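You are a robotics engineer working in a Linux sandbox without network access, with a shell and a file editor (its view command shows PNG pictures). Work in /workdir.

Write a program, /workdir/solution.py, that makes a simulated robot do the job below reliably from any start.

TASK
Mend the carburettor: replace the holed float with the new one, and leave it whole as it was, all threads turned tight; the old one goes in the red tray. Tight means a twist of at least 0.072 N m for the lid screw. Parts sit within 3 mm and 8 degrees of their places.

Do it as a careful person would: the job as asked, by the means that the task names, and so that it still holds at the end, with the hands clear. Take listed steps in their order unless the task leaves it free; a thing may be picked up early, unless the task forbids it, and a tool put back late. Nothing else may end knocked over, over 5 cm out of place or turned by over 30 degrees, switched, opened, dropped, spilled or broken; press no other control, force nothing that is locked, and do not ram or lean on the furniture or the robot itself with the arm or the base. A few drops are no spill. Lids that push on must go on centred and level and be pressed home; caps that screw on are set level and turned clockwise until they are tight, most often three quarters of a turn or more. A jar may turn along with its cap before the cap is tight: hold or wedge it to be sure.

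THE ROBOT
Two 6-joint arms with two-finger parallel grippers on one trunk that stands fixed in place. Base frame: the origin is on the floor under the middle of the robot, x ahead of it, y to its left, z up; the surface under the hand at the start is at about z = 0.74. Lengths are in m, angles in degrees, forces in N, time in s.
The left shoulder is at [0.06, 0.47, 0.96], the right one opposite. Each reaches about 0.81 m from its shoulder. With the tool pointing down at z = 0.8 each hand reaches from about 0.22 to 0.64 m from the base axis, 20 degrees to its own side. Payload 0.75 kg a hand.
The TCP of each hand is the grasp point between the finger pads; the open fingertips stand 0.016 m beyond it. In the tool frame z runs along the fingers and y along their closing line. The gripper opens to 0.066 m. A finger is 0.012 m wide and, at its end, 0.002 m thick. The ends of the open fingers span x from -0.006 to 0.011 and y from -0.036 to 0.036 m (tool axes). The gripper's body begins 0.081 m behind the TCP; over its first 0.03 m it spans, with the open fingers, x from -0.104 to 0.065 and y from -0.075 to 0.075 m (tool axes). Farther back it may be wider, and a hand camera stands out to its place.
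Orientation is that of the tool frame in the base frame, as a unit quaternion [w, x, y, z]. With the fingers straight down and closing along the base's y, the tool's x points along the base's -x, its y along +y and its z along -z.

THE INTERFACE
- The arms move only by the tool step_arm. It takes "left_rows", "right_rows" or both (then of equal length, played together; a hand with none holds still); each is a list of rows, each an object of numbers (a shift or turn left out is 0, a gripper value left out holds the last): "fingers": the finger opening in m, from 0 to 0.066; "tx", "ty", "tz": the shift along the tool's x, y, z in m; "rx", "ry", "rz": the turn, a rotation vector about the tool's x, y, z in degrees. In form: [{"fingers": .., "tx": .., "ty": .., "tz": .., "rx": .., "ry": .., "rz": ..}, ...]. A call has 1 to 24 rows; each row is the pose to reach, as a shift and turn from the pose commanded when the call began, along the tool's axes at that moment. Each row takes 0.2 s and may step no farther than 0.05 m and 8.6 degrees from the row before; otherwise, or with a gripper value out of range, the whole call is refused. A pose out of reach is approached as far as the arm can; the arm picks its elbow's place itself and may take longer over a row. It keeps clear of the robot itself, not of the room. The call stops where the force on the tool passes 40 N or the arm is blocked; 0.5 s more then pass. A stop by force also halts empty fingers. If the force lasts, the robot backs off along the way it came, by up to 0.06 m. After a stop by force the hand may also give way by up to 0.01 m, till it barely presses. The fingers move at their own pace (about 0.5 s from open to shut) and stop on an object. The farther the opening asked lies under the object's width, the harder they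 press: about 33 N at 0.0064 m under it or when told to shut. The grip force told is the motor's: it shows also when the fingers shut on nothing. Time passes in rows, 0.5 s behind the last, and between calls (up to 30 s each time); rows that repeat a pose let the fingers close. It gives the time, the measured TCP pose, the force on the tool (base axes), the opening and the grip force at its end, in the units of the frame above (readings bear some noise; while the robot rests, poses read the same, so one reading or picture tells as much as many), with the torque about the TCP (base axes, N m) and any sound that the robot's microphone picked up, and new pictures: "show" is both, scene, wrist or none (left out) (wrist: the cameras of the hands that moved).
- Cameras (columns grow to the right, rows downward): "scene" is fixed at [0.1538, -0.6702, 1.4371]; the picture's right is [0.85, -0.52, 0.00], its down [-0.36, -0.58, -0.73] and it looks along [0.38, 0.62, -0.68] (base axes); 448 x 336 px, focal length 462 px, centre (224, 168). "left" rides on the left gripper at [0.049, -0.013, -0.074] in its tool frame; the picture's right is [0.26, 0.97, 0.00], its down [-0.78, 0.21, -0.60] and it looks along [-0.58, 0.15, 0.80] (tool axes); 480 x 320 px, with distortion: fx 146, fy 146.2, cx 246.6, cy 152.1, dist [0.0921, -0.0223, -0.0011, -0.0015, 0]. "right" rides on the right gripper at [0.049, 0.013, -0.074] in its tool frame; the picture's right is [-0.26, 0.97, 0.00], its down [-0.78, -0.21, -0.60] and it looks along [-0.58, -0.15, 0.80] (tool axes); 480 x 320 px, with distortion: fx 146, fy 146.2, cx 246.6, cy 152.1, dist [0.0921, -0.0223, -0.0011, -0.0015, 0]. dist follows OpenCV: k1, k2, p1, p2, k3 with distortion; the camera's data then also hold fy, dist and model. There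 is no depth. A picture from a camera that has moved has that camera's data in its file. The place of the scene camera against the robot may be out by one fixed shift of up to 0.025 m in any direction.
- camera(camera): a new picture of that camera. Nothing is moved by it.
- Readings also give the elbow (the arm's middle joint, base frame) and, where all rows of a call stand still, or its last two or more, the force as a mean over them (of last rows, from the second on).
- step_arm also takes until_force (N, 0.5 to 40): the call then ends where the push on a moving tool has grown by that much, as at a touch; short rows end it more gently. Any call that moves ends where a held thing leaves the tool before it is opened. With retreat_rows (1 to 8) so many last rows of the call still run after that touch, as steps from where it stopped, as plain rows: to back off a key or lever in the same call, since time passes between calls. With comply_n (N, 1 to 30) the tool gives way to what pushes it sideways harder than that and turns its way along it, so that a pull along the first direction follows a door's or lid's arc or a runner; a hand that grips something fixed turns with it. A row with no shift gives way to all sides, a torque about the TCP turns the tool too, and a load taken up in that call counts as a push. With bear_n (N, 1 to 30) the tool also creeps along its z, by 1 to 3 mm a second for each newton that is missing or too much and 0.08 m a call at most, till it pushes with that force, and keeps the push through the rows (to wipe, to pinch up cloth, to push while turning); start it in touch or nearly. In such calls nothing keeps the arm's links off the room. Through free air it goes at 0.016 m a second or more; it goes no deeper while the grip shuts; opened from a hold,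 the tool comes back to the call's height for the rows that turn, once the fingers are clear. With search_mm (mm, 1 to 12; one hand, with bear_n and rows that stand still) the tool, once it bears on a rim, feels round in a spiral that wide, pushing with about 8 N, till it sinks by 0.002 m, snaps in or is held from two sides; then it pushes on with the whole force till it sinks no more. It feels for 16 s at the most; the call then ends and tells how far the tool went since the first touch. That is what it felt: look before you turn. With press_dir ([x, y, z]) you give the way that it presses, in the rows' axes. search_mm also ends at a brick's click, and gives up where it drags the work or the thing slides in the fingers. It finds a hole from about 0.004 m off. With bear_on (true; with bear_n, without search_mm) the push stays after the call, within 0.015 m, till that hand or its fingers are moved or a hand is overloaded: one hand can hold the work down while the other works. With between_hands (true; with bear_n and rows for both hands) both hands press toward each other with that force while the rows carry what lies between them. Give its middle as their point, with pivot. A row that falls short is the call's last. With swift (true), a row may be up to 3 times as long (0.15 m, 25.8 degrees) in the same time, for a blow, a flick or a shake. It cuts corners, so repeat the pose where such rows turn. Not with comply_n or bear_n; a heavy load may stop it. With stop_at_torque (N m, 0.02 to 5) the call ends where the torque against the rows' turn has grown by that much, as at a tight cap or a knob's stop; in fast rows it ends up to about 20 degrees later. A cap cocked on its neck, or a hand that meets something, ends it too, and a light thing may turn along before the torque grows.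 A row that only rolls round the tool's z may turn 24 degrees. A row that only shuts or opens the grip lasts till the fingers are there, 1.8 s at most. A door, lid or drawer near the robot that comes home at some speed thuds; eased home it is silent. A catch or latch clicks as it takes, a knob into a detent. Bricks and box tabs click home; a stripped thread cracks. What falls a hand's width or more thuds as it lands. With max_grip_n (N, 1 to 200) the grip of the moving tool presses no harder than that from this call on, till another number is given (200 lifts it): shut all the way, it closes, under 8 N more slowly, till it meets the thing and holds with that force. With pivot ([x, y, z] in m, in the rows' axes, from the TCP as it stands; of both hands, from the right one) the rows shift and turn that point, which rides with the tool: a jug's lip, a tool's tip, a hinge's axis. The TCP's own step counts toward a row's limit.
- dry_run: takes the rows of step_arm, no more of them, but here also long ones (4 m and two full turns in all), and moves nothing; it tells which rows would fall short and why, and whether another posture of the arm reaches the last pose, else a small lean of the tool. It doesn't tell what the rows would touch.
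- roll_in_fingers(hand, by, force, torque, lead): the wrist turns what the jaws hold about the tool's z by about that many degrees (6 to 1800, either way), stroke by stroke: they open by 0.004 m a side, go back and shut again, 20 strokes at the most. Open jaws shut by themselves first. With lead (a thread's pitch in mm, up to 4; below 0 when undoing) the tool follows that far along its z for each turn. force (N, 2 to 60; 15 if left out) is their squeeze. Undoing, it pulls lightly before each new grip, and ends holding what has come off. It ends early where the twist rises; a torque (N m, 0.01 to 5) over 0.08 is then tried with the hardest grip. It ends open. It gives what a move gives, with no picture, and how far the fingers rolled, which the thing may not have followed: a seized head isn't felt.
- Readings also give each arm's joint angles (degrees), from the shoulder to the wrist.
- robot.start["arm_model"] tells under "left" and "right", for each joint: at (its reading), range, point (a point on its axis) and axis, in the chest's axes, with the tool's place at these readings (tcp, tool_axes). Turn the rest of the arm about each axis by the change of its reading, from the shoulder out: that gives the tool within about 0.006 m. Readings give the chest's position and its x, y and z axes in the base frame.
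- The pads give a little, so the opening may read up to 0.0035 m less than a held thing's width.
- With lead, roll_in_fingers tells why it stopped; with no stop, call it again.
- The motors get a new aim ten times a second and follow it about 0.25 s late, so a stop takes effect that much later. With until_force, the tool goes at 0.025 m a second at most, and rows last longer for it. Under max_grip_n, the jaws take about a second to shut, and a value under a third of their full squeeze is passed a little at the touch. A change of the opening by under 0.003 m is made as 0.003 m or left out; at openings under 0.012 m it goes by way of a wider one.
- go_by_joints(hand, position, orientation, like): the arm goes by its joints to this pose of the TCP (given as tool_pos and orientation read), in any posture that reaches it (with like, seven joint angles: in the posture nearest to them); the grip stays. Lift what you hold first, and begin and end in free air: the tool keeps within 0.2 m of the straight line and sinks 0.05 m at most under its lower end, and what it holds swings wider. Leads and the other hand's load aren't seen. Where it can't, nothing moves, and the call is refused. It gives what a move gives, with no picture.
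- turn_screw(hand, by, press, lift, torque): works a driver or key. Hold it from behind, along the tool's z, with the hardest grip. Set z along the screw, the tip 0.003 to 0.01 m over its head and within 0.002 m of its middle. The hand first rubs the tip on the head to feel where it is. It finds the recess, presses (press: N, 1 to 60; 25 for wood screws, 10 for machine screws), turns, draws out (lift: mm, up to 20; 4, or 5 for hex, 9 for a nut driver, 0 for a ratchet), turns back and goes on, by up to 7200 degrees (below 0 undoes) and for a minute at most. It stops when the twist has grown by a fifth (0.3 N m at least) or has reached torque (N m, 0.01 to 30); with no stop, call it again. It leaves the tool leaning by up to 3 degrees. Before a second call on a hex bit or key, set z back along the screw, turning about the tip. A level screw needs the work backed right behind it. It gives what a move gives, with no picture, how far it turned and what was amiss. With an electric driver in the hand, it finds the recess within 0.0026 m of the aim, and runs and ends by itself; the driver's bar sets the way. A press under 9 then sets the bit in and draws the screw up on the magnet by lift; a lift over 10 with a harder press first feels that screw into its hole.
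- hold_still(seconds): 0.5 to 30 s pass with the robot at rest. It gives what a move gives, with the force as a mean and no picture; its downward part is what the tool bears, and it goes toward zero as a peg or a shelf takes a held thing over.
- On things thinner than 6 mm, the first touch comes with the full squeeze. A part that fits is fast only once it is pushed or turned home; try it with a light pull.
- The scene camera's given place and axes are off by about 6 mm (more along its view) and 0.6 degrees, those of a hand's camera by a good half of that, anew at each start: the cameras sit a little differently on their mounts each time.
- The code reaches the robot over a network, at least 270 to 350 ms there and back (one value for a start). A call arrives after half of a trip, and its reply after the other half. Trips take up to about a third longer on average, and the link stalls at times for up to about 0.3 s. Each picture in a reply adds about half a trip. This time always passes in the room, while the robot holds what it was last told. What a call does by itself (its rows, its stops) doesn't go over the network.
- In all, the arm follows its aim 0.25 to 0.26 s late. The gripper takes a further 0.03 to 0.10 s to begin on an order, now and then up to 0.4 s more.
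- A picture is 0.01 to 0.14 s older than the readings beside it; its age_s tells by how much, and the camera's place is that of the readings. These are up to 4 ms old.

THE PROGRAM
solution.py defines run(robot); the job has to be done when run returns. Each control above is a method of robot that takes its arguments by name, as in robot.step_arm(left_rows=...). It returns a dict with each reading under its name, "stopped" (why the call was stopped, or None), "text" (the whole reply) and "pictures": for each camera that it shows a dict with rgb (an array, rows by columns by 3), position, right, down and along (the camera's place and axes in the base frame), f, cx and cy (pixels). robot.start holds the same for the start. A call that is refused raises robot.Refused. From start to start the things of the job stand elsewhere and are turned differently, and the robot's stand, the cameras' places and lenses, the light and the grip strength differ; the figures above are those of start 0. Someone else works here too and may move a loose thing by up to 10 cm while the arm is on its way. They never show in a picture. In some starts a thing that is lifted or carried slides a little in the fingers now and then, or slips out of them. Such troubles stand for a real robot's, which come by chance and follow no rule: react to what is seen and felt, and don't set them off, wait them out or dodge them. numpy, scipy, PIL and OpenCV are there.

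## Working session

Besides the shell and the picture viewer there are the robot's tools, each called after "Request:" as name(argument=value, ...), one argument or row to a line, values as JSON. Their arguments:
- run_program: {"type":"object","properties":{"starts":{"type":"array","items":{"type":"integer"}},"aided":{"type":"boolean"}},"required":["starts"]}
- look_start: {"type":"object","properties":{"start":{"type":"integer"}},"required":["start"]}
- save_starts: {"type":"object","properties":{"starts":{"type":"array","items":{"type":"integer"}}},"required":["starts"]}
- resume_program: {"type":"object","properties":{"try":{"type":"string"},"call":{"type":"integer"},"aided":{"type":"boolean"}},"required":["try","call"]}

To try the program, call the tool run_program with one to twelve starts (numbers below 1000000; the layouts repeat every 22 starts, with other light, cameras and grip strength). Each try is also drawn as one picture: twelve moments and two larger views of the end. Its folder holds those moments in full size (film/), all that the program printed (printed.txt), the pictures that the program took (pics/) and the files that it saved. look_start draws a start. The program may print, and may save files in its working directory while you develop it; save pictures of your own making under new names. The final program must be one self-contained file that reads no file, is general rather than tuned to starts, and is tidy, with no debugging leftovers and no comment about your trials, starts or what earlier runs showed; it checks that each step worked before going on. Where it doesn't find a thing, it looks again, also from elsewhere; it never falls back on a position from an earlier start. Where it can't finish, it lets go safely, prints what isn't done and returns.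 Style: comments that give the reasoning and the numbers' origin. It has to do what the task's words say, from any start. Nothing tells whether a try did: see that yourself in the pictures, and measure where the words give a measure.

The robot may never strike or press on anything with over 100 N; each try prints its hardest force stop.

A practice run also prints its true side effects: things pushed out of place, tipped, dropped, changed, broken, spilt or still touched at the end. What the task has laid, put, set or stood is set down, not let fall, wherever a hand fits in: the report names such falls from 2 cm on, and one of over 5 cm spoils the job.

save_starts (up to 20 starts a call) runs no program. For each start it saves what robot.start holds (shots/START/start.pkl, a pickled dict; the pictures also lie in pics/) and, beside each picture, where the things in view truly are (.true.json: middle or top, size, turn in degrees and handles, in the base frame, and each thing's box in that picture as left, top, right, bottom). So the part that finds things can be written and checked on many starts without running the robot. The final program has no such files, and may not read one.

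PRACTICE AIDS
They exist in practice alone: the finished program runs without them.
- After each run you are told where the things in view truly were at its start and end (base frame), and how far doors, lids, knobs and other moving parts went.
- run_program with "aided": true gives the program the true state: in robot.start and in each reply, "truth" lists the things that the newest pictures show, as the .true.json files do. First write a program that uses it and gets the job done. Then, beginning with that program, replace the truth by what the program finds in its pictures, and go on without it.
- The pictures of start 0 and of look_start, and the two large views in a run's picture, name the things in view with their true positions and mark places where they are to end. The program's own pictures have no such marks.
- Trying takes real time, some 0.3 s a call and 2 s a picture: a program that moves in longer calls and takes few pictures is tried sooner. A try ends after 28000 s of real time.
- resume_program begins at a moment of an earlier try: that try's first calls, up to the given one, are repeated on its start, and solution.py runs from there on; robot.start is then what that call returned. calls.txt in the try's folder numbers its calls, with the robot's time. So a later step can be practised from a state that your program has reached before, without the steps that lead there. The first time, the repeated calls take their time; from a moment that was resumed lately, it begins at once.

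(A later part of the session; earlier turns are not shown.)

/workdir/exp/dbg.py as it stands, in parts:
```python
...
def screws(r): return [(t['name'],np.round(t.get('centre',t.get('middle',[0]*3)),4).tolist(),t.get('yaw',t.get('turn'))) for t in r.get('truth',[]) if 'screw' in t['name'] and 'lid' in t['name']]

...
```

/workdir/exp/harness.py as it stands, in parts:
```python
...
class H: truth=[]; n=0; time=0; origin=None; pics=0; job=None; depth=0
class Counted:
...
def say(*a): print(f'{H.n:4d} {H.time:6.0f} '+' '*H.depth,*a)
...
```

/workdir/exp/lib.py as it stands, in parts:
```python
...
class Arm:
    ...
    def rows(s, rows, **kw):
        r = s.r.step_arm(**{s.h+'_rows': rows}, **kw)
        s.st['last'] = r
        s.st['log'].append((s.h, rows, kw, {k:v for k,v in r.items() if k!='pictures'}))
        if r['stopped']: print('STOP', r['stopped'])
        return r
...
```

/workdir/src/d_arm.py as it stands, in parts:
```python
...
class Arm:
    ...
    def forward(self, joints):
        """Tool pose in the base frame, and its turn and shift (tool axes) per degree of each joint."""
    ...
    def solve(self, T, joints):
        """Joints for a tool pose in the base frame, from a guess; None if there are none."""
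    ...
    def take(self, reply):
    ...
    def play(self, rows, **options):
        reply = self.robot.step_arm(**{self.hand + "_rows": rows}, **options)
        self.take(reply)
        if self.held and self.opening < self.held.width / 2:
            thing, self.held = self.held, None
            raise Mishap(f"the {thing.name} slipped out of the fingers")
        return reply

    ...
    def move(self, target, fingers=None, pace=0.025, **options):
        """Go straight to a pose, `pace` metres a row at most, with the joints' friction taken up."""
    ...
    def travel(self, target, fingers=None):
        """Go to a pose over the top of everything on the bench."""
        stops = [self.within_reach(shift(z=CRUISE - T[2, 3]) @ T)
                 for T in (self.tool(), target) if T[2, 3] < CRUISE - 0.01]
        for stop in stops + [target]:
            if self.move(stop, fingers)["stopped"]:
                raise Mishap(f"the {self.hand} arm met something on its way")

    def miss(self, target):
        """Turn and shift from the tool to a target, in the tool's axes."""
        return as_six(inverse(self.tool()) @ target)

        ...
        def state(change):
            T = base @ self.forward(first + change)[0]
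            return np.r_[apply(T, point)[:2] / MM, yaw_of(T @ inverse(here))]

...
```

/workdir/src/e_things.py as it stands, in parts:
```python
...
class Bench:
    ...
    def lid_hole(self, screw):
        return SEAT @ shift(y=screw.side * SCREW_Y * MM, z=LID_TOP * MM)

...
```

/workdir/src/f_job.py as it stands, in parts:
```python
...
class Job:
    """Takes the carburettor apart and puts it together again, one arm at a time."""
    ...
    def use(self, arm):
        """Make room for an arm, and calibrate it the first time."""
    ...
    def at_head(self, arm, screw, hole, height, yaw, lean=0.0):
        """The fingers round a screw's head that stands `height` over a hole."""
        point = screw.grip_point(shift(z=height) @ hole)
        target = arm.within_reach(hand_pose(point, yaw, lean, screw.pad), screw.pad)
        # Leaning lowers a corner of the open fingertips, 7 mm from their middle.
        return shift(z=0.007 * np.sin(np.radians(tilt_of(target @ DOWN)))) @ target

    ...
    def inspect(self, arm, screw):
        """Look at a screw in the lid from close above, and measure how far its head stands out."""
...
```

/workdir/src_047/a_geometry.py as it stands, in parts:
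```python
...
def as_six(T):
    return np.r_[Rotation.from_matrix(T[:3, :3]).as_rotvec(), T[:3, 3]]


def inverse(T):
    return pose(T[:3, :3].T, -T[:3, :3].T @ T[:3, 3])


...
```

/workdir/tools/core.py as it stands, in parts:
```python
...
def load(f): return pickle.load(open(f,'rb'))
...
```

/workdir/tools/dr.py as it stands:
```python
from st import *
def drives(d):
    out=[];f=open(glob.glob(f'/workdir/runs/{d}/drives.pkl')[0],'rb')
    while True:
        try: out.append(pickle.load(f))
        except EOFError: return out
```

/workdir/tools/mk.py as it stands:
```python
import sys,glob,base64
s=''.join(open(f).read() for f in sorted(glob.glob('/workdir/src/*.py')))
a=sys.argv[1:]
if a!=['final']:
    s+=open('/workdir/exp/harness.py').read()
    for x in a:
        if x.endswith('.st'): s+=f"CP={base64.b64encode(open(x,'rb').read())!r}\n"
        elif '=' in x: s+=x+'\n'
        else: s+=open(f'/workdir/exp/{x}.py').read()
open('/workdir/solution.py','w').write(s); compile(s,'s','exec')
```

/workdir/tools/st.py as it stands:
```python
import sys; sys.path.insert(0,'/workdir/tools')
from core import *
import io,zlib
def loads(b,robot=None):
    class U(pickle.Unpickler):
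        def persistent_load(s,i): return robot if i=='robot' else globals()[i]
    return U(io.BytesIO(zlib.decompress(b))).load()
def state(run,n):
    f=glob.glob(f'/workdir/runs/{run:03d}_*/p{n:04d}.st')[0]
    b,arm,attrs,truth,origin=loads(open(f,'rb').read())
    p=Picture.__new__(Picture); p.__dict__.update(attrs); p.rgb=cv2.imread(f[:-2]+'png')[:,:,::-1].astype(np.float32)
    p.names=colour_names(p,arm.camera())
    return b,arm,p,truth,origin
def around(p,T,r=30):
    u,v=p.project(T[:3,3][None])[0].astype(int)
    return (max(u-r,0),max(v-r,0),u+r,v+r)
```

```bash
cd /workdir && cat > exp/ring.py <<'E'

def run(robot):
    robot=Counted(robot); job=Job(robot); arm=job.arms[0]; b=job.bench
    job.use(arm); np.set_printoptions(precision=2)
    screw=b.screws[1]; hole=b.lid_hole(screw); job.inspect(arm,screw)
    def series(tag):
        j0,r0=arm.joints,arm.read; out=[]; t0=H.time
        for k in range(7):
            r=robot.hold_still(seconds=.5 if k<5 else 3); arm.take(r)
            g=arm.solve(arm.forward(j0)[0]@inverse(r0)@arm.read,arm.joints)-j0
            out.append([H.time-t0,g[1],g[2],g[4],r['right_ft_force'][0]])
        out=np.array(out); print(tag,j0[1:3],'\n  sh',out[:,1],'\n  el',out[:,2],'\n  fx',out[:,4])
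    for k in range(4):
        T=job.at_head(arm,screw,hole,[.03,.014][k%2],-90*arm.side)
        r=arm.move(T,pace=.005); say('vert',k,arm.miss(T)[3:]*1000,r['right_ft_force']); series(k); say('  then',arm.miss(T)[3:]*1000)
E
python tools/mk.py ring
```

```text
(no output)
```

Request:
run_program(
  starts=[1,18],
  aided=true,
)

```text
start 1: the program ran to its end; ended at 102 s after 54 calls; force stops 0; side effects: none; picture: runs/050_start1/film.png
truly, at the start (base frame, m): new float middle [0.557, 0.128, 0.766], turned -132.0 degrees; float chamber lid middle [0.483, -0.09, 0.821], turned -90.0 degrees; red tray top [0.468, 0.036, 0.744], turned 7.0 degrees; cross screwdriver middle [0.407, -0.251, 0.755], turned 80.0 degrees; screw block middle [0.483, -0.251, 0.746], turned -81.0 degrees; red tray middle [0.468, 0.036, 0.751], turned -173.0 degrees; finned head middle [0.398, -0.45, 0.755], turned -90.0 degrees; new barrel middle [0.556, -0.465, 0.778], turned -90.0 degrees; carburettor leaflet middle [0.752, -0.12, 0.873], turned -74.0 degrees
truly, at the end (base frame, m): new float middle [0.557, 0.128, 0.766], turned -132.0 degrees; float chamber lid middle [0.483, -0.09, 0.821], turned -90.0 degrees; lid screw middle [0.483, -0.059, 0.806], turned -90.0 degrees; lid screw middle [0.483, -0.121, 0.806], turned -90.0 degrees; red tray top [0.468, 0.036, 0.744], turned 7.0 degrees; red tray middle [0.468, 0.036, 0.751], turned -173.0 degrees; screw block middle [0.483, -0.251, 0.746], turned -81.0 degrees; cross screwdriver middle [0.407, -0.251, 0.755], turned 80.0 degrees; carburettor leaflet middle [0.752, -0.12, 0.873], turned -74.0 degrees; finned head middle [0.398, -0.45, 0.755], turned -90.0 degrees; new barrel middle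 [0.556, -0.465, 0.778], turned -90.0 degrees
   0      0  > park left
   1      4  > calibrate right
   8     12   mount [-1.1  0.   0.9] 0.66
   9     12   carb True right [486.8 -96.2 739.8] [ 0.7 -0.1 -0.  -3.6 -0.2 -2.5]
  11     16   look r [-51.1 -45.9 165.4] yaw 92 lean 10.4 113/117 True corr [-0.7 -0.3 -2. ] 0.5
  14     21   look r [-48.8 -43.8 150.2] yaw 41 lean 12.8 112/121 True corr [ 0.2  0.4 -0.4] 0.1
  17     26   look r [-47.5 -43.9 190.5] yaw 1 lean 9.3 113/118 True corr [0.4 0.  0.2] 0.2
  20     33  look r [ -0.5  32.6 105.2] yaw 90 lean 1.0 168/169 True corr [-0.73 -0.49 -2.09] 0.4
  22     35  look r [-0.9 33.7 93. ] yaw 90 lean 0.9 162/166 True corr [ 0.05  0.28 -0.38] 0.1
  22     35  lift 0.5 expected 0.0 left screw est [ 0.  31.  66.8] y0 t0 ERR [0.  0.  0.8] true y-90 t0
  23     38  vert 0 [1.21 0.81 0.43] [12.2, 11.2, -0.7]
0 [59.5 30.6] 
  sh [-0.04 -0.04 -0.04 -0.04 -0.04  0.    0.  ] 
  el [0.09 0.09 0.09 0.09 0.09 0.02 0.02] 
  fx [13.6 13.5 12.2 13.2 13.  12.7 12.3]
  30     53    then [1.14 0.81 0.41]
  31     55  vert 1 [-2.58 -3.58 -2.19] [-5.3, -5.1, 0.2]
1 [59.9 33.4] 
  sh [0. 0. 0. 0. 0. 0. 0.] 
  el [0. 0. 0. 0. 0. 0. 0.] 
  fx [-5.9 -4.8 -6.1 -5.6 -5.9 -5.  -5.2]
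  38     69    then [-2.61 -3.58 -2.15]
  39     71  vert 2 [ 0.3  -1.   -1.16] [-10.5, -10.4, 0.5]
2 [60.2 29.7] 
  sh [0. 0. 0. 0. 0. 0. 0.] 
  el [0. 0. 0. 0. 0. 0. 0.] 
  fx [-10.1 -10.6 -11.4 -11.  -11.5 -11.1 -10.9]
  46     85    then [ 0.29 -1.   -1.14]
  47     87  vert 3 [-1.68 -0.88 -5.49] [5.6, 6.4, 1.3]
3 [60.4 33.2] 
  sh [0. 0. 0. 0. 0. 0. 0.] 
  el [0. 0. 0. 0. 0. 0. 0.] 
  fx [5.6 5.2 5.1 5.  5.7 5.2 5. ]
  54    102    then [-1.68 -0.88 -5.48]

start 18: the program ran to its end; ended at 103 s after 54 calls; force stops 0; side effects: none; picture: runs/050_start18/film.png
truly, at the start (base frame, m): new float middle [0.464, 0.064, 0.766], turned 105.0 degrees; float chamber lid middle [0.433, -0.09, 0.821], turned -90.0 degrees; lid screw middle [0.433, -0.121, 0.806], turned -90.0 degrees; red tray top [0.338, 0.015, 0.744], turned 152.0 degrees; red tray middle [0.338, 0.015, 0.751], turned -28.0 degrees; cross screwdriver middle [0.343, -0.245, 0.755], turned 41.0 degrees; screw block middle [0.562, -0.177, 0.746], turned -90.0 degrees; finned head middle [0.348, -0.45, 0.755], turned -90.0 degrees
truly, at the end (base frame, m): new float middle [0.464, 0.064, 0.766], turned 105.0 degrees; float chamber lid middle [0.433, -0.09, 0.821], turned -90.0 degrees; lid screw middle [0.433, -0.059, 0.806], turned -90.0 degrees; lid screw middle [0.433, -0.121, 0.806], turned -90.0 degrees; red tray top [0.338, 0.015, 0.744], turned 152.0 degrees; red tray middle [0.338, 0.015, 0.751], turned -28.0 degrees; screw block middle [0.562, -0.177, 0.746], turned -90.0 degrees; cross screwdriver middle [0.343, -0.245, 0.755], turned 41.0 degrees; carburettor leaflet middle [0.722, -0.154, 0.873], turned -95.0 degrees; new barrel middle [0.506,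 -0.465, 0.778], turned -90.0 degrees
   0      0  > park left
   1      4  > calibrate right
   8     12   mount [ 4.3  5.3 -0.6] 0.8
   9     12   carb True right [431.3 -89.7 740.1] [ 0.2  0.   0.  -0.8  0.2 -1. ]
  11     16   look r [-23.6 -21.8 165.1] yaw 96 lean 3.2 132/133 True corr [-0.7  0.5 -0. ] 0.1
  14     21   look r [-20.7 -23.2 150.6] yaw 46 lean 5.4 137/141 True corr [0.1 0.3 0.1] 0.1
  17     27   look r [-21.5 -23.5 190.2] yaw 6 lean 2.6 113/124 True corr [ 0.4 -0.1 -0.1] 0.2
  20     34  look r [  2.1  35.8 120.3] yaw 90 lean 0.2 188/192 True corr [ 0.13  0.81 -0.28] 0.3
  22     36  look r [ 0.8 34.6 99. ] yaw 90 lean 0.2 181/187 True corr [ 0.14 -0.09 -0.05] 0.1
  22     36  lift 0.5 expected 0.0 left screw est [ 0.  31.  66.8] y0 t0 ERR [0.  0.  0.8] true y-90 t0
  23     39  vert 0 [-1.56 -0.5  -6.62] [0.0, 1.0, -5.0]
0 [48.1 54.4] 
  sh [ 0.   -0.01 -0.01 -0.01 -0.01  0.01  0.01] 
  el [ 0.   -0.01 -0.01 -0.01 -0.01 -0.05 -0.05] 
  fx [-0.5 -0.7 -0.3 -0.1 -0.6  0.2 -0.9]
  30     54    then [-1.49 -0.52 -6.49]
  31     56  vert 1 [-0.09  0.14  1.52] [3.5, 2.7, 1.8]
1 [48.1 56. ] 
  sh [0. 0. 0. 0. 0. 0. 0.] 
  el [0. 0. 0. 0. 0. 0. 0.] 
  fx [3.2 3.3 3.5 2.7 2.6 2.7 3.1]
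  38     70    then [-0.1   0.14  1.53]
  39     72  vert 2 [-0.86 -0.2  -1.96] [0.0, -0.4, -3.8]
2 [47.4 54.9] 
  sh [-0.01 -0.01 -0.01 -0.01 -0.01 -0.01 -0.01] 
  el [-0.01 -0.01 -0.01 -0.01 -0.01 -0.01 -0.01] 
  fx [-1.4  1.1  0.8  0.9  0.1  0.1 -0.6]
  46     87    then [-0.87 -0.21 -1.85]
  47     89  vert 3 [-0.3   1.33  3.43] [0.2, 0.6, 2.2]
3 [48.  55.8] 
  sh [-0.01 -0.01 -0.01 -0.01 -0.01 -0.01 -0.01] 
  el [0.05 0.05 0.05 0.05 0.05 0.05 0.05] 
  fx [-0.2  0.5 -0.9  0.  -0.7 -0.8 -1.5]
  54    103    then [-0.39  1.32  3.23]
```

```bash
cd /workdir/tools && cat > t14.py <<'E'
from dr import *
np.set_printoptions(precision=2,suppress=True,linewidth=200)
D=drives(sys.argv[1]); lo,hi=int(sys.argv[2]),int(sys.argv[3])
for d,e in zip(D,D[1:]):
    if d['n']<lo or d['n']>hi: continue
    cmd=d['path'][-1]+d['leads'][-1]-d['lead']
    print(d['n'],'T' if d['touch'] else ' ',len(d['path']),'j',d['j'][1:3],'path',d['path'][-1][[0,1,2,4]],'cmd',cmd[1:3],'dj',(e['j']-d['j'])[[0,1,2,4]],'gone',d['gone'][1:3],'f',d['f'])
E
python t14.py 049_start1 97 135 | cut -c1-190; python - <<'E'
import pickle
s=pickle.load(open('/workdir/shots/1/start.pkl','rb')); print(s['arm_model']['right'])
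E
```

```text
98   7 j [60.5 27.8] path [-0.06 -0.21  4.69 -4.33] cmd [0.31 4.69] dj [ 0.   0.4  5.7 -5.1] gone [0.29 5.88] f [9.2, 8.4, 5.0]
100   13 j [60.9 33.5] path [-0.03 -1.11 -3.05  3.27] cmd [-1.97 -3.05] dj [ 0.  -0.4 -3.9  4.3] gone [-0.42 -3.83] f [-3.1, -2.9, -3.0]
101   8 j [60.5 29.6] path [-0.08 -0.28  3.02 -3.6 ] cmd [-0.28  3.28] dj [-0.1  0.2  2.1 -3.1] gone [0.14 2.11] f [8.5, 7.2, 0.0]
102   9 j [60.7 31.7] path [ 0.01 -0.69 -1.61  2.36] cmd [-0.69 -2.65] dj [ 0.  -1.6 -0.1  1.1] gone [-1.37 -0.46] f [-1.2, -0.9, -2.9]
103   9 j [59.1 31.6] path [ 0.01  1.05  1.19 -1.83] cmd [1.73 2.23] dj [ 0.   0.4  1.8 -1.7] gone [0.21 2.11] f [-9.9, -9.8, -0.1]
104   6 j [59.5 33.4] path [-0.01  0.55 -3.42  2.94] cmd [ 0.55 -3.54] dj [ 0.   0.2 -2.7  2.6] gone [ 0.36 -2.9 ] f [-10.6, -10.0, -1.0]
105   6 j [59.7 30.7] path [ 0.02  0.5   1.94 -2.48] cmd [0.5  2.98] dj [ 0.   0.9  1.7 -2.3] gone [0.85 1.71] f [-7.0, -5.4, 0.5]
106   7 j [60.6 32.4] path [-0.   -0.65 -2.23  2.51] cmd [-1.66 -3.27] dj [ 0.   0.  -4.2  3.7] gone [ 0.01 -4.25] f [-5.2, -4.8, -2.0]
107   7 j [60.6 28.2] path [ 0.   -0.34  4.44 -3.89] cmd [1.68 4.44] dj [ 0.  -0.1  5.1 -4.9] gone [-0.11  5.05] f [1.0, 1.3, 1.9]
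109   5 j [60.5 33.3] path [-0.   -0.2  -0.71  0.9 ] cmd [-1.33 -1.14] dj [ 0.   0.  -1.8  1.8] gone [ 0.05 -1.89] f [-7.8, -6.5, 0.0]
110   4 j [60.5 31.5] path [ 0.   -0.23  1.16 -0.94] cmd [0.01 1.16] dj [ 0.   0.   1.2 -1.3] gone [0.18 1.06] f [2.9, 2.9, -0.4]
112 T 8 j [60.5 32.7] path [ 0.05  0.12  2.17 -2.35] cmd [1.48 2.17] dj [ 0.2  0.3  1.7 -2.3] gone [0.28 1.64] f [1.3, 1.3, 4.4]
113 T 3 j [60.8 34.4] path [0. 0. 0. 0.] cmd [-0.73 -1.21] dj [ 0.   0.1 -1.1  0.6] gone [-0.16 -0.68] f [-9.9, -9.3, 0.8]
114 T 5 j [60.9 33.3] path [0.   0.   0.   1.56] cmd [ 0.05 -0.53] dj [0.  0.  0.  1.2] gone [ 0.15 -0.24] f [-0.7, -0.6, -0.3]
115 T 7 j [60.9 33.3] path [ 0.    0.    0.   -0.39] cmd [ 0.15 -0.24] dj [ 0.  0.  0. -1.] gone [ 0.05 -0.1 ] f [3.9, 2.5, 0.0]
116 T 7 j [60.9 33.3] path [0.  0.  0.  1.4] cmd [ 0.05 -0.1 ] dj [0.  0.2 0.2 0.7] gone [0.23 0.07] f [3.2, 1.4, 0.1]
117 T 7 j [61.1 33.5] path [ 0.    0.    0.   -0.45] cmd [0.23 0.07] dj [-0.1  0.2 -0.5 -0.6] gone [ 0.05 -0.  ] f [6.1, 5.9, 4.9]
118 T 7 j [61.3 33. ] path [0.   0.   0.   1.29] cmd [ 0.05 -0.  ] dj [0.  0.  0.5 0.4] gone [0.02 0.29] f [-0.5, -0.8, 0.1]
119 T 7 j [61.3 33.5] path [ 0.   0.   0.  -0.4] cmd [0.02 0.29] dj [ 0.   0.   0.  -0.8] gone [-0.14  0.25] f [-2.1, -2.0, 0.9]
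120 T 7 j [61.3 33.5] path [0.   0.   0.   1.18] cmd [-0.14  0.25] dj [ 0.3 -0.1  0.1  0.4] gone [ 0.11 -0.16] f [5.0, 6.4, 2.2]
121 T 7 j [61.2 33.6] path [ 0.    0.    0.   -0.03] cmd [ 0.11 -0.16] dj [ 0.1  0.3 -0.6  0. ] gone [ 0.09 -0.25] f [3.9, 4.5, 4.7]
122 T 7 j [61.5 33. ] path [0.   0.   0.   1.09] cmd [ 0.09 -0.25] dj [0.2 0.  0.1 0.6] gone [ 0.12 -0.2 ] f [-0.3, 0.8, 0.2]
123 T 7 j [61.5 33.1] path [ 0.    0.    0.   -0.28] cmd [ 0.12 -0.2 ] dj [ 0.1 -0.1  0.1 -0.9] gone [-0.06 -0.  ] f [-9.2, -9.0, -0.1]
124 T 7 j [61.4 33.2] path [0.   0.   0.   1.32] cmd [-0.06 -0.  ] dj [ 0.3 -0.1  0.1  1.1] gone [-0.02  0.14] f [-4.2, -4.1, -0.8]
125 T 7 j [61.3 33.3] path [ 0.   0.   0.  -0.6] cmd [-0.02  0.14] dj [ 0.   0.2 -0.5 -0.6] gone [ 0.13 -0.39] f [-4.3, -4.6, 0.9]
127   7 j [61.5 32.8] path [-0.  -0.5 -1.7  2.2] cmd [-1.05 -2.62] dj [ 0.  -0.1 -2.   2. ] gone [ 0.11 -2.48] f [-3.2, -2.6, -2.3]
128   10 j [61.4 30.8] path [-1.05 -1.28  2.02 -0.5 ] cmd [0.08 1.24] dj [-1.1 -1.2  1.3 -0.4] gone [-1.3  1.4] f [-11.0, -10.1, -1.1]
130   2 j [60.2 32.1] path [ 0.    0.    0.69 -0.14] cmd [-0.68  1.12] dj [ 0.   0.   0.5 -0.4] gone [-0.05  0.73] f [7.0, 7.3, 0.7]
131   2 j [60.2 32.6] path [0.   0.   0.   0.44] cmd [-0.05 -0.48] dj [ 0.   0.  -0.1  0.4] gone [ 0.17 -0.46] f [1.9, 2.8, -0.6]
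132   2 j [60.2 32.5] path [ 0.    0.    0.3  -0.08] cmd [0.17 0.36] dj [ 0.   0.   0.5 -0.1] gone [0.03 0.48] f [-6.3, -5.1, -1.6]
133 T 8 j [60.2 33. ] path [-0.04  0.51  1.8  -2.6 ] cmd [1.22 1.98] dj [ 0.   0.4  1.9 -2.7] gone [0.25 2.04] f [-2.7, -3.1, 1.5]
134 T 3 j [60.6 34.9] path [0. 0. 0. 0.] cmd [-1.14 -0.44] dj [ 0.  -0.1 -0.4  0.3] gone [-0.   -0.49] f [-6.3, -4.7, -1.3]
135 T 5 j [60.5 34.5] path [0.   0.   0.   0.89] cmd [ 0.44 -0.21] dj [ 0.   0.  -0.4  1.2] gone [-0.09 -0.23] f [0.9, 0.8, -0.4]
{'at': [41.18, 9.75, 0.01, 81.33, 0.12, 90.28, 40.89], 'range': [[-175.0, 175.0], [-104.0, 70.0], [0.0, 0.0], [2.0, 178.0], [-175.0, 175.0], [-105.0, 126.0], [-175.0, 175.0]], 'point': [[0.06, -0.47, -0.048], [0.06, -0.47, 0.0], [0.06, -0.47, 0.0], [0.1424, -0.3979, 0.2856], [0.2929, -0.2662, 0.2818], [0.3682, -0.2004, 0.2799], [0.3661, -0.2019, 0.1752]], 'axis': [[0.0, 0.0, 1.0], [-0.6584, 0.7526, 0.0], [0.0, 0.0, 0.0], [-0.6584, 0.7526, 0.0], [0.7525, 0.6583, -0.019], [-0.6584, 0.7527, 0.0021], [-0.0194, -0.0142, -0.9997]], 'slides': [False, False, False, False, False, False, False], 'tcp': [0.3644, -0.2032, 0.0802], 'tool_axes': [[-0.9998, -0.004, 0.0187], [-0.0043, 0.9999, -0.0141], [-0.0186, -0.0142, -0.9997]]}
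```

```bash
cd /workdir/tools && cat > t15.py <<'E'
from dr import *
np.set_printoptions(precision=2,suppress=True,linewidth=200)
D=drives(sys.argv[1]); lo,hi=int(sys.argv[2]),int(sys.argv[3])
import pickle
b,arm,p,truth,o=state(47,637)
L=np.zeros(6)
for d,e in zip(D,D[1:]):
    if d['n']<lo or d['n']>hi: continue
    cmd=d['path'][-1]+d['leads'][-1]-d['lead']; dj=e['j']-d['j']
    if not L.any(): L=d['lead'].copy()
    L=L+cmd-dj
    T,S=arm.forward(e['j']); tau=S[3:].T@(T[:3,:3].T@np.array(d['f']))*180/np.pi
    print(d['n'],'T' if d['touch'] else ' ',len(d['path']),'path',d['path'][-1][[1,2,4]],'L',L[[0,1,2,4]],'tau',tau[[0,1,2]])
E
python t15.py 049_start44 86 101;python t15.py 049_start18 86 108; python t15.py 049_start1 97 118
```

```text
87   7 path [ 1.38  1.34 -2.71] L [ 0.42  0.66  0.46 -0.03] tau [-0.46 -1.19 -1.01]
89   9 path [-1.17 -1.02  2.16] L [ 0.23 -1.07 -0.26  0.04] tau [0.1  2.22 1.45]
90   8 path [ 0.76  1.28 -2.29] L [-0.25  0.45  0.61 -0.28] tau [-0.03 -1.47 -0.99]
91   8 path [-0.89 -1.01  2.14] L [ 0.42 -0.71 -0.74  0.5 ] tau [-0.33  1.42  0.77]
92   9 path [ 1.31  0.7  -1.76] L [ 0.3   0.52  0.5  -0.2 ] tau [-0.07 -1.23 -0.71]
93   6 path [-1.09 -0.87  1.85] L [-0.02 -1.24 -0.21 -0.12] tau [0.14 1.8  1.12]
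94   6 path [ 0.8   1.32 -2.34] L [-0.33  0.62  0.49 -0.18] tau [ 0.22 -0.91 -0.51]
95   6 path [-0.77 -1.01  2.14] L [-0.27 -0.71 -0.26 -0.1 ] tau [0.03 1.6  1.64]
96   6 path [ 1.27  1.22 -2.35] L [ 0.22  0.51  0.53 -0.06] tau [-0.39 -1.47 -1.09]
98   4 path [-0.05 -0.01  0.22] L [ 0.37 -0.76 -0.1  -0.18] tau [0.07 1.72 0.9 ]
100 T 9 path [ 1.22  0.98 -2.56] L [ 0.29  0.63  0.64 -0.62] tau [ 0.2  -3.98 -2.28]
101 T 3 path [0. 0. 0.] L [-0.1  -0.37  0.05 -0.31] tau [ 0.61 -1.1  -0.95]
86   10 path [ 13.16 -23.48  12.49] L [ 0.35  1.44 -0.7   0.31] tau [0.27 2.13 3.64]
87   6 path [ 2.5   5.03 -6.84] L [-0.11  1.34  0.58 -0.07] tau [-0.   -1.6  -1.15]
89   7 path [ 0.92  2.19 -3.27] L [ 0.24  1.12  1.07 -0.55] tau [-0.15 -1.57 -1.05]
91   9 path [-1.59 -0.2   1.46] L [-0.19 -0.53 -0.07 -0.34] tau [0.42 2.16 1.33]
92   7 path [ 0.46  0.9  -2.11] L [ 0.37  0.99  0.79 -0.59] tau [ 0.05 -0.23  0.75]
93   9 path [-0.9  -1.55  2.09] L [-0.14 -0.57 -0.31 -0.05] tau [0.33 2.49 1.4 ]
94   8 path [ 0.89  0.9  -2.  ] L [-0.12  0.98  1.02 -0.69] tau [ 0.23 -1.63 -0.9 ]
95   6 path [-0.87 -0.98  2.  ] L [ 0.12 -0.55 -0.19 -0.25] tau [0.22 2.3  1.38]
96   6 path [ 0.95  0.83 -1.85] L [0.32 1.46 0.18 0.26] tau [-0.82 -1.64 -1.64]
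97   6 path [-0.32 -1.89  2.95] L [ 0.26 -0.12 -0.41  0.11] tau [-0.45  1.61  1.51]
98   6 path [ 0.72  1.07 -2.42] L [-0.12  0.96  0.9  -0.34] tau [ 0.15 -1.85 -1.56]
100   4 path [-0.56  0.3  -0.47] L [ 0.13 -0.44  0.7  -0.31] tau [ 0.16 -1.02 -3.29]
102   2 path [-0.45  0.   -0.11] L [ 0.04 -0.43  0.37 -0.04] tau [-0.52 -0.54 -3.19]
103   2 path [-0.32  0.    0.23] L [ 0.02 -0.34  0.3  -0.32] tau [ 0.07  0.8  -0.21]
104   2 path [-0.14  0.   -0.39] L [ 0.05 -0.48  0.48 -0.31] tau [ 0.02 -0.35 -2.34]
105   2 path [ 0.    0.   -0.14] L [ 0.02  0.38  0.46 -0.34] tau [ 0.06  0.14 -0.36]
106 T 8 path [ 0.98  0.9  -2.02] L [ 0.2   1.44  0.48 -0.13] tau [ 0.04 -1.24 -0.06]
107 T 3 path [0. 0. 0.] L [ 0.04  0.17  0.28 -0.2 ] tau [-0.01 -0.37 -1.15]
108 T 5 path [0.  0.  0.3] L [ 0.14  0.38  0.44 -0.47] tau [-0.13  0.39  0.39]
98   7 path [-0.21  4.69 -4.33] L [-0.39  0.07 -0.49  0.65] tau [-0.25 -4.53 -4.25]
100   13 path [-1.11 -3.05  3.27] L [-0.25 -1.5   0.36 -0.38] tau [0.06 2.2  1.74]
101   8 path [-0.28  3.02 -3.6 ] L [-0.29 -1.98  1.54 -0.89] tau [-0.46 -1.3  -2.36]
102   9 path [-0.69 -1.61  2.36] L [ 0.12 -1.07 -1.02  0.61] tau [0.11 1.86 1.18]
103   9 path [ 1.05  1.19 -1.83] L [ 0.07  0.25 -0.59  0.25] tau [-0.06  1.64  3.02]
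104   6 path [ 0.55 -3.42  2.94] L [-0.05  0.61 -1.43  0.68] tau [0.14 2.07 3.23]
105   6 path [ 0.5   1.94 -2.48] L [ 0.19  0.21 -0.15  0.25] tau [0.59 0.76 1.74]
106   7 path [-0.65 -2.23  2.51] L [-0.   -1.46  0.78 -0.69] tau [0.11 1.87 1.97]
107   7 path [-0.34  4.44 -3.89] L [0.06 0.33 0.12 0.32] tau [ 0.14 -1.32 -0.92]
109   5 path [-0.2  -0.71  0.9 ] L [ 0.03 -1.    0.78 -0.58] tau [0.47 1.15 2.13]
110   4 path [-0.23  1.16 -0.94] L [ 0.05 -0.99  0.74 -0.23] tau [ 0.03 -0.26 -0.77]
112 T 8 path [ 0.12  2.17 -2.35] L [ 0.2   0.19  1.22 -0.51] tau [ 0.01 -2.84 -1.74]
113 T 3 path [0. 0. 0.] L [-0.01 -0.64  1.11 -0.92] tau [0.16 1.26 2.77]
114 T 5 path [0.   0.   1.56] L [ 0.02 -0.59  0.58 -0.17] tau [0.04 0.29 0.29]
115 T 7 path [ 0.    0.   -0.39] L [-0.03 -0.45  0.35  0.19] tau [-0.54 -0.58 -1.01]
116 T 7 path [0.  0.  1.4] L [-0.   -0.6   0.05  0.36] tau [-0.73 -0.49 -0.77]
117 T 7 path [ 0.    0.   -0.45] L [ 0.09 -0.57  0.62 -0.11] tau [ 0.   -4.01 -3.36]
118 T 7 path [0.   0.   1.29] L [ 0.04 -0.52  0.12  0.28] tau [-0.13  0.06  0.17]
```

```bash
cd /workdir && cat > exp/ik.py <<'E'

def run(robot):
    robot=Counted(robot); job=Job(robot); arm=job.arms[0]; b=job.bench
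    job.use(arm); np.set_printoptions(precision=2)
    screw=b.screws[1]; hole=b.lid_hole(screw)
    arm.travel(job.at_head(arm,screw,hole,.03,90),.014)
    aim=arm.joints+arm.lead; j0=arm.joints.copy(); aim0=aim.copy()
    def go(tag,changes,still=2):
        nonlocal aim
        A=inverse(arm.forward(aim)[0]); rows=[]
        for c in list(changes)+[changes[-1]]*still:
            six=as_six(A@arm.forward(aim+c)[0])
            rows.append(dict(zip(("rx","ry","rz","tx","ty","tz"),map(float,np.r_[np.degrees(six[:3]),six[3:]]))))
        r=arm.play(rows); aim=aim+changes[-1]
        T,S=arm.forward(arm.joints); R=T[:3,:3].T
        tau=S.T@np.r_[R@np.array(r['right_wrist_torque']),R@np.array(r['right_ft_force'])]*180/np.pi
        print(tag,'aim',aim-aim0,'j',arm.joints-j0,'tau',tau)
    e=np.eye(6)
    for k in range(12): go('pitch',[e[4]*.1])
    for k in range(8): go('roll',[e[5]*.15])
    for k in range(10): go('sh',[e[1]*-.15])
    for k in range(4):
        s=(-1)**k; c=s*np.array([0,1.8,2,0,-2,0])
        go('big',[c*.5,c*.7,c*.85,c*.95,c]); go(' kick',[e[5]*4,e[5]*0]); go(' kick',[e[5]*4,e[5]*0])
    for k in range(20): print()
E
python tools/mk.py ik
```

```text
(no output)
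```

Request:
run_program(
  starts=[1,44],
  aided=true,
)

```text
start 1: the program ran to its end; ended at 97 s after 61 calls; force stops 0; side effects: none; picture: runs/051_start1/film.png
truly, at the start (base frame, m): new float middle [0.557, 0.128, 0.766], turned -132.0 degrees; float chamber lid middle [0.483, -0.09, 0.821], turned -90.0 degrees; red tray top [0.468, 0.036, 0.744], turned 7.0 degrees; cross screwdriver middle [0.407, -0.251, 0.755], turned 80.0 degrees; screw block middle [0.483, -0.251, 0.746], turned -81.0 degrees; red tray middle [0.468, 0.036, 0.751], turned -173.0 degrees; finned head middle [0.398, -0.45, 0.755], turned -90.0 degrees; new barrel middle [0.556, -0.465, 0.778], turned -90.0 degrees; carburettor leaflet middle [0.752, -0.12, 0.873], turned -74.0 degrees
truly, at the end (base frame, m): new float middle [0.557, 0.128, 0.766], turned -132.0 degrees; float chamber lid middle [0.483, -0.09, 0.821], turned -90.0 degrees; lid screw middle [0.483, -0.059, 0.806], turned -90.0 degrees; lid screw middle [0.483, -0.121, 0.806], turned -90.0 degrees; red tray top [0.468, 0.036, 0.744], turned 7.0 degrees; red tray middle [0.468, 0.036, 0.751], turned -173.0 degrees; screw block middle [0.483, -0.251, 0.746], turned -81.0 degrees; cross screwdriver middle [0.407, -0.251, 0.755], turned 80.0 degrees; carburettor leaflet middle [0.752, -0.12, 0.873], turned -74.0 degrees; finned head middle [0.398, -0.45, 0.755], turned -90.0 degrees; new barrel middle [0.556, -0.465, 0.778], turned -90.0 degrees
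-0.54  1.57  1.33 -0.2   0.69 -0.11]
sh aim [ 0.  -0.3  0.   0.   1.2  1.2] j [0.  0.  0.3 0.  1.2 0.9] tau [-0.48  1.65  1.75 -0.18  1.22 -0.07]
sh aim [ 0.   -0.45  0.    0.    1.2   1.2 ] j [0.  0.  0.8 0.  0.5 1. ] tau [-0.79 -1.28 -3.11 -0.21 -3.31 -0.03]
sh aim [ 0.  -0.6  0.   0.   1.2  1.2] j [ 0.  -0.1  0.4  0.   1.1  1. ] tau [-0.08  2.57  1.98 -0.1   0.89 -0.09]
sh aim [ 0.   -0.75  0.    0.    1.2   1.2 ] j [ 0.  -0.1  0.3  0.   1.1  1. ] tau [-0.29 -0.31 -1.66 -0.06 -2.02 -0.  ]
sh aim [ 0.  -0.9  0.   0.   1.2  1.2] j [ 0.  -0.3  0.4  0.   0.6  1. ] tau [-0.32 -1.34 -2.94 -0.09 -3.06 -0.05]
sh aim [ 0.   -1.05  0.    0.    1.2   1.2 ] j [ 0.  -0.4  0.4  0.   1.1  1. ] tau [-0.4   2.16  1.57 -0.27  0.62 -0.08]
sh aim [ 0.  -1.2  0.   0.   1.2  1.2] j [ 0.  -0.3  0.2  0.   1.   1. ] tau [ 0.2  -0.08 -1.43  0.09 -1.91 -0.01]
sh aim [ 0.   -1.35  0.    0.    1.2   1.2 ] j [ 0.  -0.3  0.2  0.   1.1  1. ] tau [-0.65  0.63 -0.18 -0.25 -0.69 -0.07]
sh aim [ 0.  -1.5  0.   0.   1.2  1.2] j [ 0.  -0.4 -0.5  0.   1.4  1. ] tau [-0.21 -0.16 -1.6  -0.1  -2.08 -0.08]
big aim [ 0.   0.3  2.   0.  -0.8  1.2] j [ 0.  -0.4  2.2  0.  -1.4  1. ] tau [-0.34 -1.88 -1.68 -0.14 -0.94 -0.03]
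 kick aim [ 0.   0.3  2.   0.  -0.8  1.2] j [ 0.  -0.1  1.7  0.  -0.6  1.2] tau [0.23 0.18 1.56 0.03 1.94 0.07]
 kick aim [ 0.   0.3  2.   0.  -0.8  1.2] j [ 0.  -0.2  1.9  0.  -0.8  1.4] tau [-0.41 -5.09 -4.23  0.03 -2.14  0.13]
big aim [ 0.  -1.5  0.   0.   1.2  1.2] j [ 0.  -0.7 -0.8  0.   1.9  1.3] tau [-0.39  1.97  2.11 -0.16  1.52  0.03]
 kick aim [ 0.  -1.5  0.   0.   1.2  1.2] j [ 0.  -1.   0.   0.   1.3  1.4] tau [0.32 1.28 1.71 0.14 1.42 0.07]
 kick aim [ 0.  -1.5  0.   0.   1.2  1.2] j [ 0.  -1.1  0.4  0.   1.   1.5] tau [-0.1   0.73  0.16  0.02 -0.26  0.12]
big aim [ 0.   0.3  2.   0.  -0.8  1.2] j [ 0.  -0.5  2.5  0.1 -1.6  1. ] tau [-0.16 -4.98 -4.22  0.03 -2.2   0.08]
 kick aim [ 0.   0.3  2.   0.  -0.8  1.2] j [ 0.  -0.2  1.9 -0.1 -1.   1.4] tau [-0.61 -3.73 -2.35 -0.21 -0.63  0.1 ]
 kick aim [ 0.   0.3  2.   0.  -0.8  1.2] j [ 0.  -0.2  1.8  0.  -0.9  1.6] tau [ 0.11 -4.29 -3.05  0.14 -1.17  0.1 ]
big aim [ 0.  -1.5  0.   0.   1.2  1.2] j [ 0.  -0.3 -0.7  0.   1.4  1.3] tau [-0.06  0.67 -0.36 -0.01 -1.02  0.04]
 kick aim [ 0.  -1.5  0.   0.   1.2  1.2] j [ 0.  -0.6 -0.3  0.   1.5  1.4] tau [-0.06  1.69  1.6   0.02  0.98  0.09]
 kick aim [ 0.  -1.5  0.   0.   1.2  1.2] j [ 0.  -0.6 -0.1  0.   0.8  1.4] tau [-0.62 -1.56 -3.2  -0.15 -3.3   0.09]

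start 44: the program ran to its end; ended at 98 s after 61 calls; force stops 0; side effects: none; picture: runs/051_start44/film.png
truly, at the start (base frame, m): new float middle [0.333, -0.094, 0.766], turned -22.0 degrees; float chamber lid middle [0.433, -0.14, 0.821], turned -90.0 degrees; lid screw middle [0.433, -0.109, 0.806], turned -90.0 degrees; lid screw middle [0.433, -0.171, 0.806], turned -90.0 degrees; red tray top [0.479, 0.005, 0.744], turned -81.0 degrees; screw block middle [0.494, -0.257, 0.746], turned -110.0 degrees; cross screwdriver middle [0.312, -0.281, 0.755], turned 67.0 degrees; new barrel middle [0.506, -0.515, 0.778], turned -90.0 degrees; carburettor leaflet middle [0.652, -0.156, 0.873], turned -89.0 degrees; finned head middle [0.348, -0.5, 0.755], turned -90.0 degrees; red tray middle [0.479, 0.005, 0.751], turned 99.0 degrees; new piston middle [0.433, -0.625, 0.762], turned -90.0 degrees; brass washer middle [0.328, -0.61, 0.757], turned -90.0 degrees; black plug cap middle [0.518, -0.625, 0.761], turned -90.0 degrees; head nut middle [0.276, -0.61, 0.754], turned -90.0 degrees
truly, at the end (base frame, m): new float middle [0.333, -0.094, 0.766], turned -22.0 degrees; float chamber lid middle [0.433, -0.14, 0.821], turned -90.0 degrees; lid screw middle [0.433, -0.109, 0.806], turned -90.0 degrees; lid screw middle [0.433, -0.171, 0.806], turned -90.0 degrees; red tray top [0.479, 0.005, 0.744], turned -81.0 degrees; red tray middle [0.479, 0.005, 0.751], turned 99.0 degrees; screw block middle [0.494, -0.257, 0.746], turned -110.0 degrees; carburettor leaflet middle [0.652, -0.156, 0.873], turned -89.0 degrees; cross screwdriver middle [0.312, -0.281, 0.755], turned 67.0 degrees; finned head middle [0.348, -0.5, 0.755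], turned -90.0 degrees; new barrel middle [0.506, -0.515, 0.778], turned -90.0 degrees
1 0.4 0.  1.5 0.5] tau [-0.36 -0.    1.2  -0.11  1.01 -0.07]
sh aim [ 0.  -0.3  0.   0.   1.2  1.2] j [0.  0.1 0.5 0.  1.  0.5] tau [-0.18  0.07 -0.57 -0.15 -0.54 -0.08]
sh aim [ 0.   -0.45  0.    0.    1.2   1.2 ] j [0.  0.1 0.5 0.  1.1 0.5] tau [ 0.35  0.07 -0.05  0.06 -0.12 -0.08]
sh aim [ 0.  -0.6  0.   0.   1.2  1.2] j [0.  0.1 0.5 0.  1.2 0.5] tau [ 0.71  0.14  0.03  0.22 -0.   -0.02]
sh aim [ 0.   -0.75  0.    0.    1.2   1.2 ] j [0.  0.1 0.5 0.  1.4 0.5] tau [-0.14  0.99  1.48  0.    0.75 -0.01]
sh aim [ 0.  -0.9  0.   0.   1.2  1.2] j [0.  0.1 0.4 0.  1.6 0.5] tau [-0.21  1.57  2.11 -0.02  0.99 -0.03]
sh aim [ 0.   -1.05  0.    0.    1.2   1.2 ] j [0.  0.1 0.4 0.1 1.4 0.5] tau [-0.58  1.05  0.56 -0.22 -0.05 -0.  ]
sh aim [ 0.  -1.2  0.   0.   1.2  1.2] j [0.  0.1 0.4 0.1 1.5 0.5] tau [ 0.01  1.63  1.02 -0.02  0.06 -0.01]
sh aim [ 0.   -1.35  0.    0.    1.2   1.2 ] j [ 0.  -0.1  0.5  0.1  1.   0.5] tau [-0.12  0.24 -1.71 -0.11 -1.61 -0.04]
sh aim [ 0.  -1.5  0.   0.   1.2  1.2] j [ 0.  -0.1  0.5  0.1  1.3  0.5] tau [-0.3   0.99 -0.22 -0.08 -0.73 -0.02]
big aim [ 0.   0.3  2.   0.  -0.8  1.2] j [ 0.   0.1  2.4 -0.1 -0.9  0.7] tau [ 0.13 -0.98 -0.46 -0.06  0.04 -0.05]
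 kick aim [ 0.   0.3  2.   0.  -0.8  1.2] j [ 0.   0.2  2.4 -0.1 -0.9  1.2] tau [-0.31 -1.2  -0.72 -0.13 -0.01  0.06]
 kick aim [ 0.   0.3  2.   0.  -0.8  1.2] j [ 0.   0.4  2.3  0.  -0.6  1.1] tau [ 0.19 -0.17  0.78  0.18  0.76  0.09]
big aim [ 0.  -1.5  0.   0.   1.2  1.2] j [ 0.   0.   0.5 -0.2  1.3  0.8] tau [-0.08  0.74 -0.73 -0.05 -0.94 -0.01]
 kick aim [ 0.  -1.5  0.   0.   1.2  1.2] j [ 0.  -0.1  0.5 -0.1  1.1  1.1] tau [-0.35  0.35 -1.54 -0.15 -1.46  0.08]
 kick aim [ 0.  -1.5  0.   0.   1.2  1.2] j [ 0.  -0.3  0.5  0.   1.4  0.8] tau [-0.41  0.6  -0.2  -0.1  -0.45  0.07]
big aim [ 0.   0.3  2.   0.  -0.8  1.2] j [ 0.   0.3  2.1  0.  -0.5  0.8] tau [-0.06 -0.94 -0.24  0.03  0.26  0.04]
 kick aim [ 0.   0.3  2.   0.  -0.8  1.2] j [ 0.   0.3  2.1  0.  -0.8  1. ] tau [ 0.14 -1.2  -1.29  0.09 -0.49  0.07]
 kick aim [ 0.   0.3  2.   0.  -0.8  1.2] j [ 0.   0.3  2.1  0.  -0.9  1.1] tau [-0.18 -1.5  -1.34 -0.05 -0.37  0.09]
big aim [ 0.  -1.5  0.   0.   1.2  1.2] j [0.  0.2 0.4 0.  1.7 0.8] tau [-0.08  2.1   1.39  0.06  0.16  0.04]
 kick aim [ 0.  -1.5  0.   0.   1.2  1.2] j [ 0.  -0.1  0.4  0.   1.3  1.1] tau [-0.44  1.34  0.03 -0.14 -0.66  0.08]
 kick aim [ 0.  -1.5  0.   0.   1.2  1.2] j [ 0.  -0.3  0.4  0.   1.5  1. ] tau [-0.22  1.58  1.08  0.05  0.11  0.07]
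```

```bash
cd /workdir && grep -E "^(pitch|roll)" runs/051_start44/printed.txt | cut -c1-140;  grep -E "^(pitch|roll)" runs/051_start1/printed.txt | cut -c1-140
```

```text
pitch aim [0.  0.  0.  0.  0.1 0. ] j [ 0.   0.   0.4  0.  -0.2  0. ] tau [-0.19 -1.31 -1.34 -0.14 -0.46  0.07]
pitch aim [0.  0.  0.  0.  0.2 0. ] j [ 0.   0.   0.4  0.  -0.2  0. ] tau [-0.59 -1.39 -1.34 -0.24 -0.46  0.11]
pitch aim [0.  0.  0.  0.  0.3 0. ] j [ 0.   0.   0.4 -0.1  0.3 -0.1] tau [-0.36 -0.35  0.87 -0.11  0.89  0.05]
pitch aim [0.  0.  0.  0.  0.4 0. ] j [ 0.   0.   0.4 -0.1  0.3 -0.1] tau [-0.56 -0.9  -0.5  -0.24  0.01  0.08]
pitch aim [0.  0.  0.  0.  0.5 0. ] j [ 0.   0.   0.4 -0.1  0.3 -0.1] tau [-0.02 -0.51 -0.38 -0.01 -0.08  0.06]
pitch aim [0.  0.  0.  0.  0.6 0. ] j [ 0.   0.   0.4 -0.1  0.6 -0.2] tau [-0.31 -0.73  0.09 -0.13  0.42  0.03]
pitch aim [0.  0.  0.  0.  0.7 0. ] j [ 0.   0.   0.4 -0.1  0.6 -0.2] tau [-0.36  0.33  0.76 -0.11  0.48  0.08]
pitch aim [0.  0.  0.  0.  0.8 0. ] j [ 0.   0.   0.4 -0.1  0.6 -0.2] tau [-0.28 -0.34  0.39 -0.09  0.49  0.06]
pitch aim [0.  0.  0.  0.  0.9 0. ] j [ 0.   0.   0.4  0.   0.9 -0.4] tau [0.23 0.22 0.97 0.09 0.69 0.03]
pitch aim [0. 0. 0. 0. 1. 0.] j [ 0.   0.   0.4  0.   0.9 -0.4] tau [0.12 0.44 0.99 0.1  0.61 0.07]
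pitch aim [0.  0.  0.  0.  1.1 0. ] j [ 0.   0.   0.4  0.   0.9 -0.4] tau [-0.61 -0.1   0.74 -0.2   0.67  0.1 ]
pitch aim [0.  0.  0.  0.  1.2 0. ] j [ 0.   0.   0.4  0.   0.9 -0.4] tau [-0.25 -1.45 -1.57 -0.2  -0.61  0.04]
roll aim [0.   0.   0.   0.   1.2  0.15] j [ 0.   0.   0.4  0.   1.3 -0.4] tau [-0.57 -0.16  0.7  -0.23  0.65 -0.01]
roll aim [0.  0.  0.  0.  1.2 0.3] j [ 0.   0.   0.4  0.   1.3 -0.4] tau [-0.02 -0.1   0.77 -0.    0.66 -0.02]
roll aim [0.   0.   0.   0.   1.2  0.45] j [ 0.   0.   0.4  0.   1.3 -0.4] tau [-0.49  0.22  1.06 -0.2   0.78 -0.03]
roll aim [0.  0.  0.  0.  1.2 0.6] j [0.  0.1 0.4 0.  1.3 0.1] tau [-0.31 -0.22  0.99 -0.06  0.93 -0.01]
roll aim [0.   0.   0.   0.   1.2  0.75] j [0.  0.1 0.4 0.  1.3 0.1] tau [-0.34  0.16  1.08 -0.07  0.83 -0.01]
roll aim [0.  0.  0.  0.  1.2 0.9] j [0.  0.  0.4 0.  1.3 0.1] tau [ 0.37 -0.9  -0.52  0.12  0.02 -0.05]
roll aim [0.   0.   0.   0.   1.2  1.05] j [0.  0.  0.4 0.  1.3 0.5] tau [-0.16 -0.44 -0.1  -0.06  0.14 -0.03]
roll aim [0.  0.  0.  0.  1.2 1.2] j [0.  0.  0.4 0.  1.3 0.5] tau [-0.09 -0.64 -0.32 -0.08  0.05 -0.06]
pitch aim [0.  0.  0.  0.  0.1 0. ] j [ 0.   0.  -0.7 -0.1  0.5  0. ] tau [0.27 1.93 3.02 0.11 2.82 0.03]
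pitch aim [0.  0.  0.  0.  0.2 0. ] j [ 0.   0.  -0.8 -0.1  0.3  0. ] tau [-0.81 -0.75 -0.78 -0.2  -0.54  0.04]
pitch aim [0.  0.  0.  0.  0.3 0. ] j [ 0.   0.1  0.3 -0.1 -0.3  0.1] tau [-0.68 -1.45 -2.51 -0.1  -2.4   0.03]
pitch aim [0.  0.  0.  0.  0.4 0. ] j [ 0.   0.1  0.6 -0.1  0.1  0. ] tau [-0.32  1.64  1.92 -0.13  1.44  0.05]
pitch aim [0.  0.  0.  0.  0.5 0. ] j [ 0.   0.1  0.6 -0.1  0.1  0. ] tau [-0.32  2.18  2.28 -0.1   1.56  0.04]
pitch aim [0.  0.  0.  0.  0.6 0. ] j [ 0.   0.1  1.  -0.1 -0.3  0.1] tau [-0.76 -1.   -2.77 -0.15 -3.02  0.06]
pitch aim [0.  0.  0.  0.  0.7 0. ] j [ 0.   0.1  1.  -0.1 -0.3  0.1] tau [-0.5  -1.61 -3.01 -0.05 -2.94  0.03]
pitch aim [0.  0.  0.  0.  0.8 0. ] j [ 0.   0.1  0.5 -0.1  0.5  0. ] tau [-0.28  1.94  2.21 -0.12  1.64  0.04]
pitch aim [0.  0.  0.  0.  0.9 0. ] j [ 0.   0.1  1.  -0.1 -0.1  0.1] tau [-0.37 -0.94 -2.92 -0.06 -3.28 -0.04]
pitch aim [0. 0. 0. 0. 1. 0.] j [0.  0.  0.  0.1 1.2 0. ] tau [-0.1   1.86  2.4  -0.15  1.96  0.07]
pitch aim [0.  0.  0.  0.  1.1 0. ] j [0.  0.  0.  0.1 1.2 0. ] tau [-0.18  2.48  2.63 -0.16  1.83  0.1 ]
pitch aim [0.  0.  0.  0.  1.2 0. ] j [0.  0.  0.  0.1 1.2 0. ] tau [ 0.23  2.35  2.68 -0.02  2.    0.07]
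roll aim [0.   0.   0.   0.   1.2  0.15] j [0.  0.1 0.  0.  1.  0. ] tau [-0.13 -0.46 -0.64  0.02 -0.52 -0.01]
roll aim [0.  0.  0.  0.  1.2 0.3] j [ 0.   0.1 -0.1  0.   1.   0. ] tau [-0.2  -0.58 -1.26  0.03 -1.3  -0.04]
roll aim [0.   0.   0.   0.   1.2  0.45] j [ 0.   0.1 -0.1  0.   1.   0. ] tau [-0.2  -0.83 -1.35  0.01 -1.24  0.  ]
roll aim [0.  0.  0.  0.  1.2 0.6] j [ 0.   0.1 -0.1  0.   1.   0. ] tau [-0.29 -0.67 -1.28 -0.05 -1.26 -0.07]
roll aim [0.   0.   0.   0.   1.2  0.75] j [0.  0.1 0.7 0.  0.4 0.4] tau [-0.31 -0.92 -2.51 -0.01 -2.74 -0.08]
roll aim [0.  0.  0.  0.  1.2 0.9] j [0.  0.1 0.7 0.  0.4 0.4] tau [-0.25 -1.18 -2.69 -0.05 -2.83 -0.1 ]
roll aim [0.   0.   0.   0.   1.2  1.05] j [0.  0.1 0.8 0.  0.4 0.8] tau [-0.27 -1.53 -2.93 -0.   -2.91 -0.08]
roll aim [0.  0.  0.  0.  1.2 1.2] j [0.  0.1 0.8 0.  0.4 0.8] tau [-0.37 -0.96 -2.71 -0.03 -2.97 -0.1 ]
```

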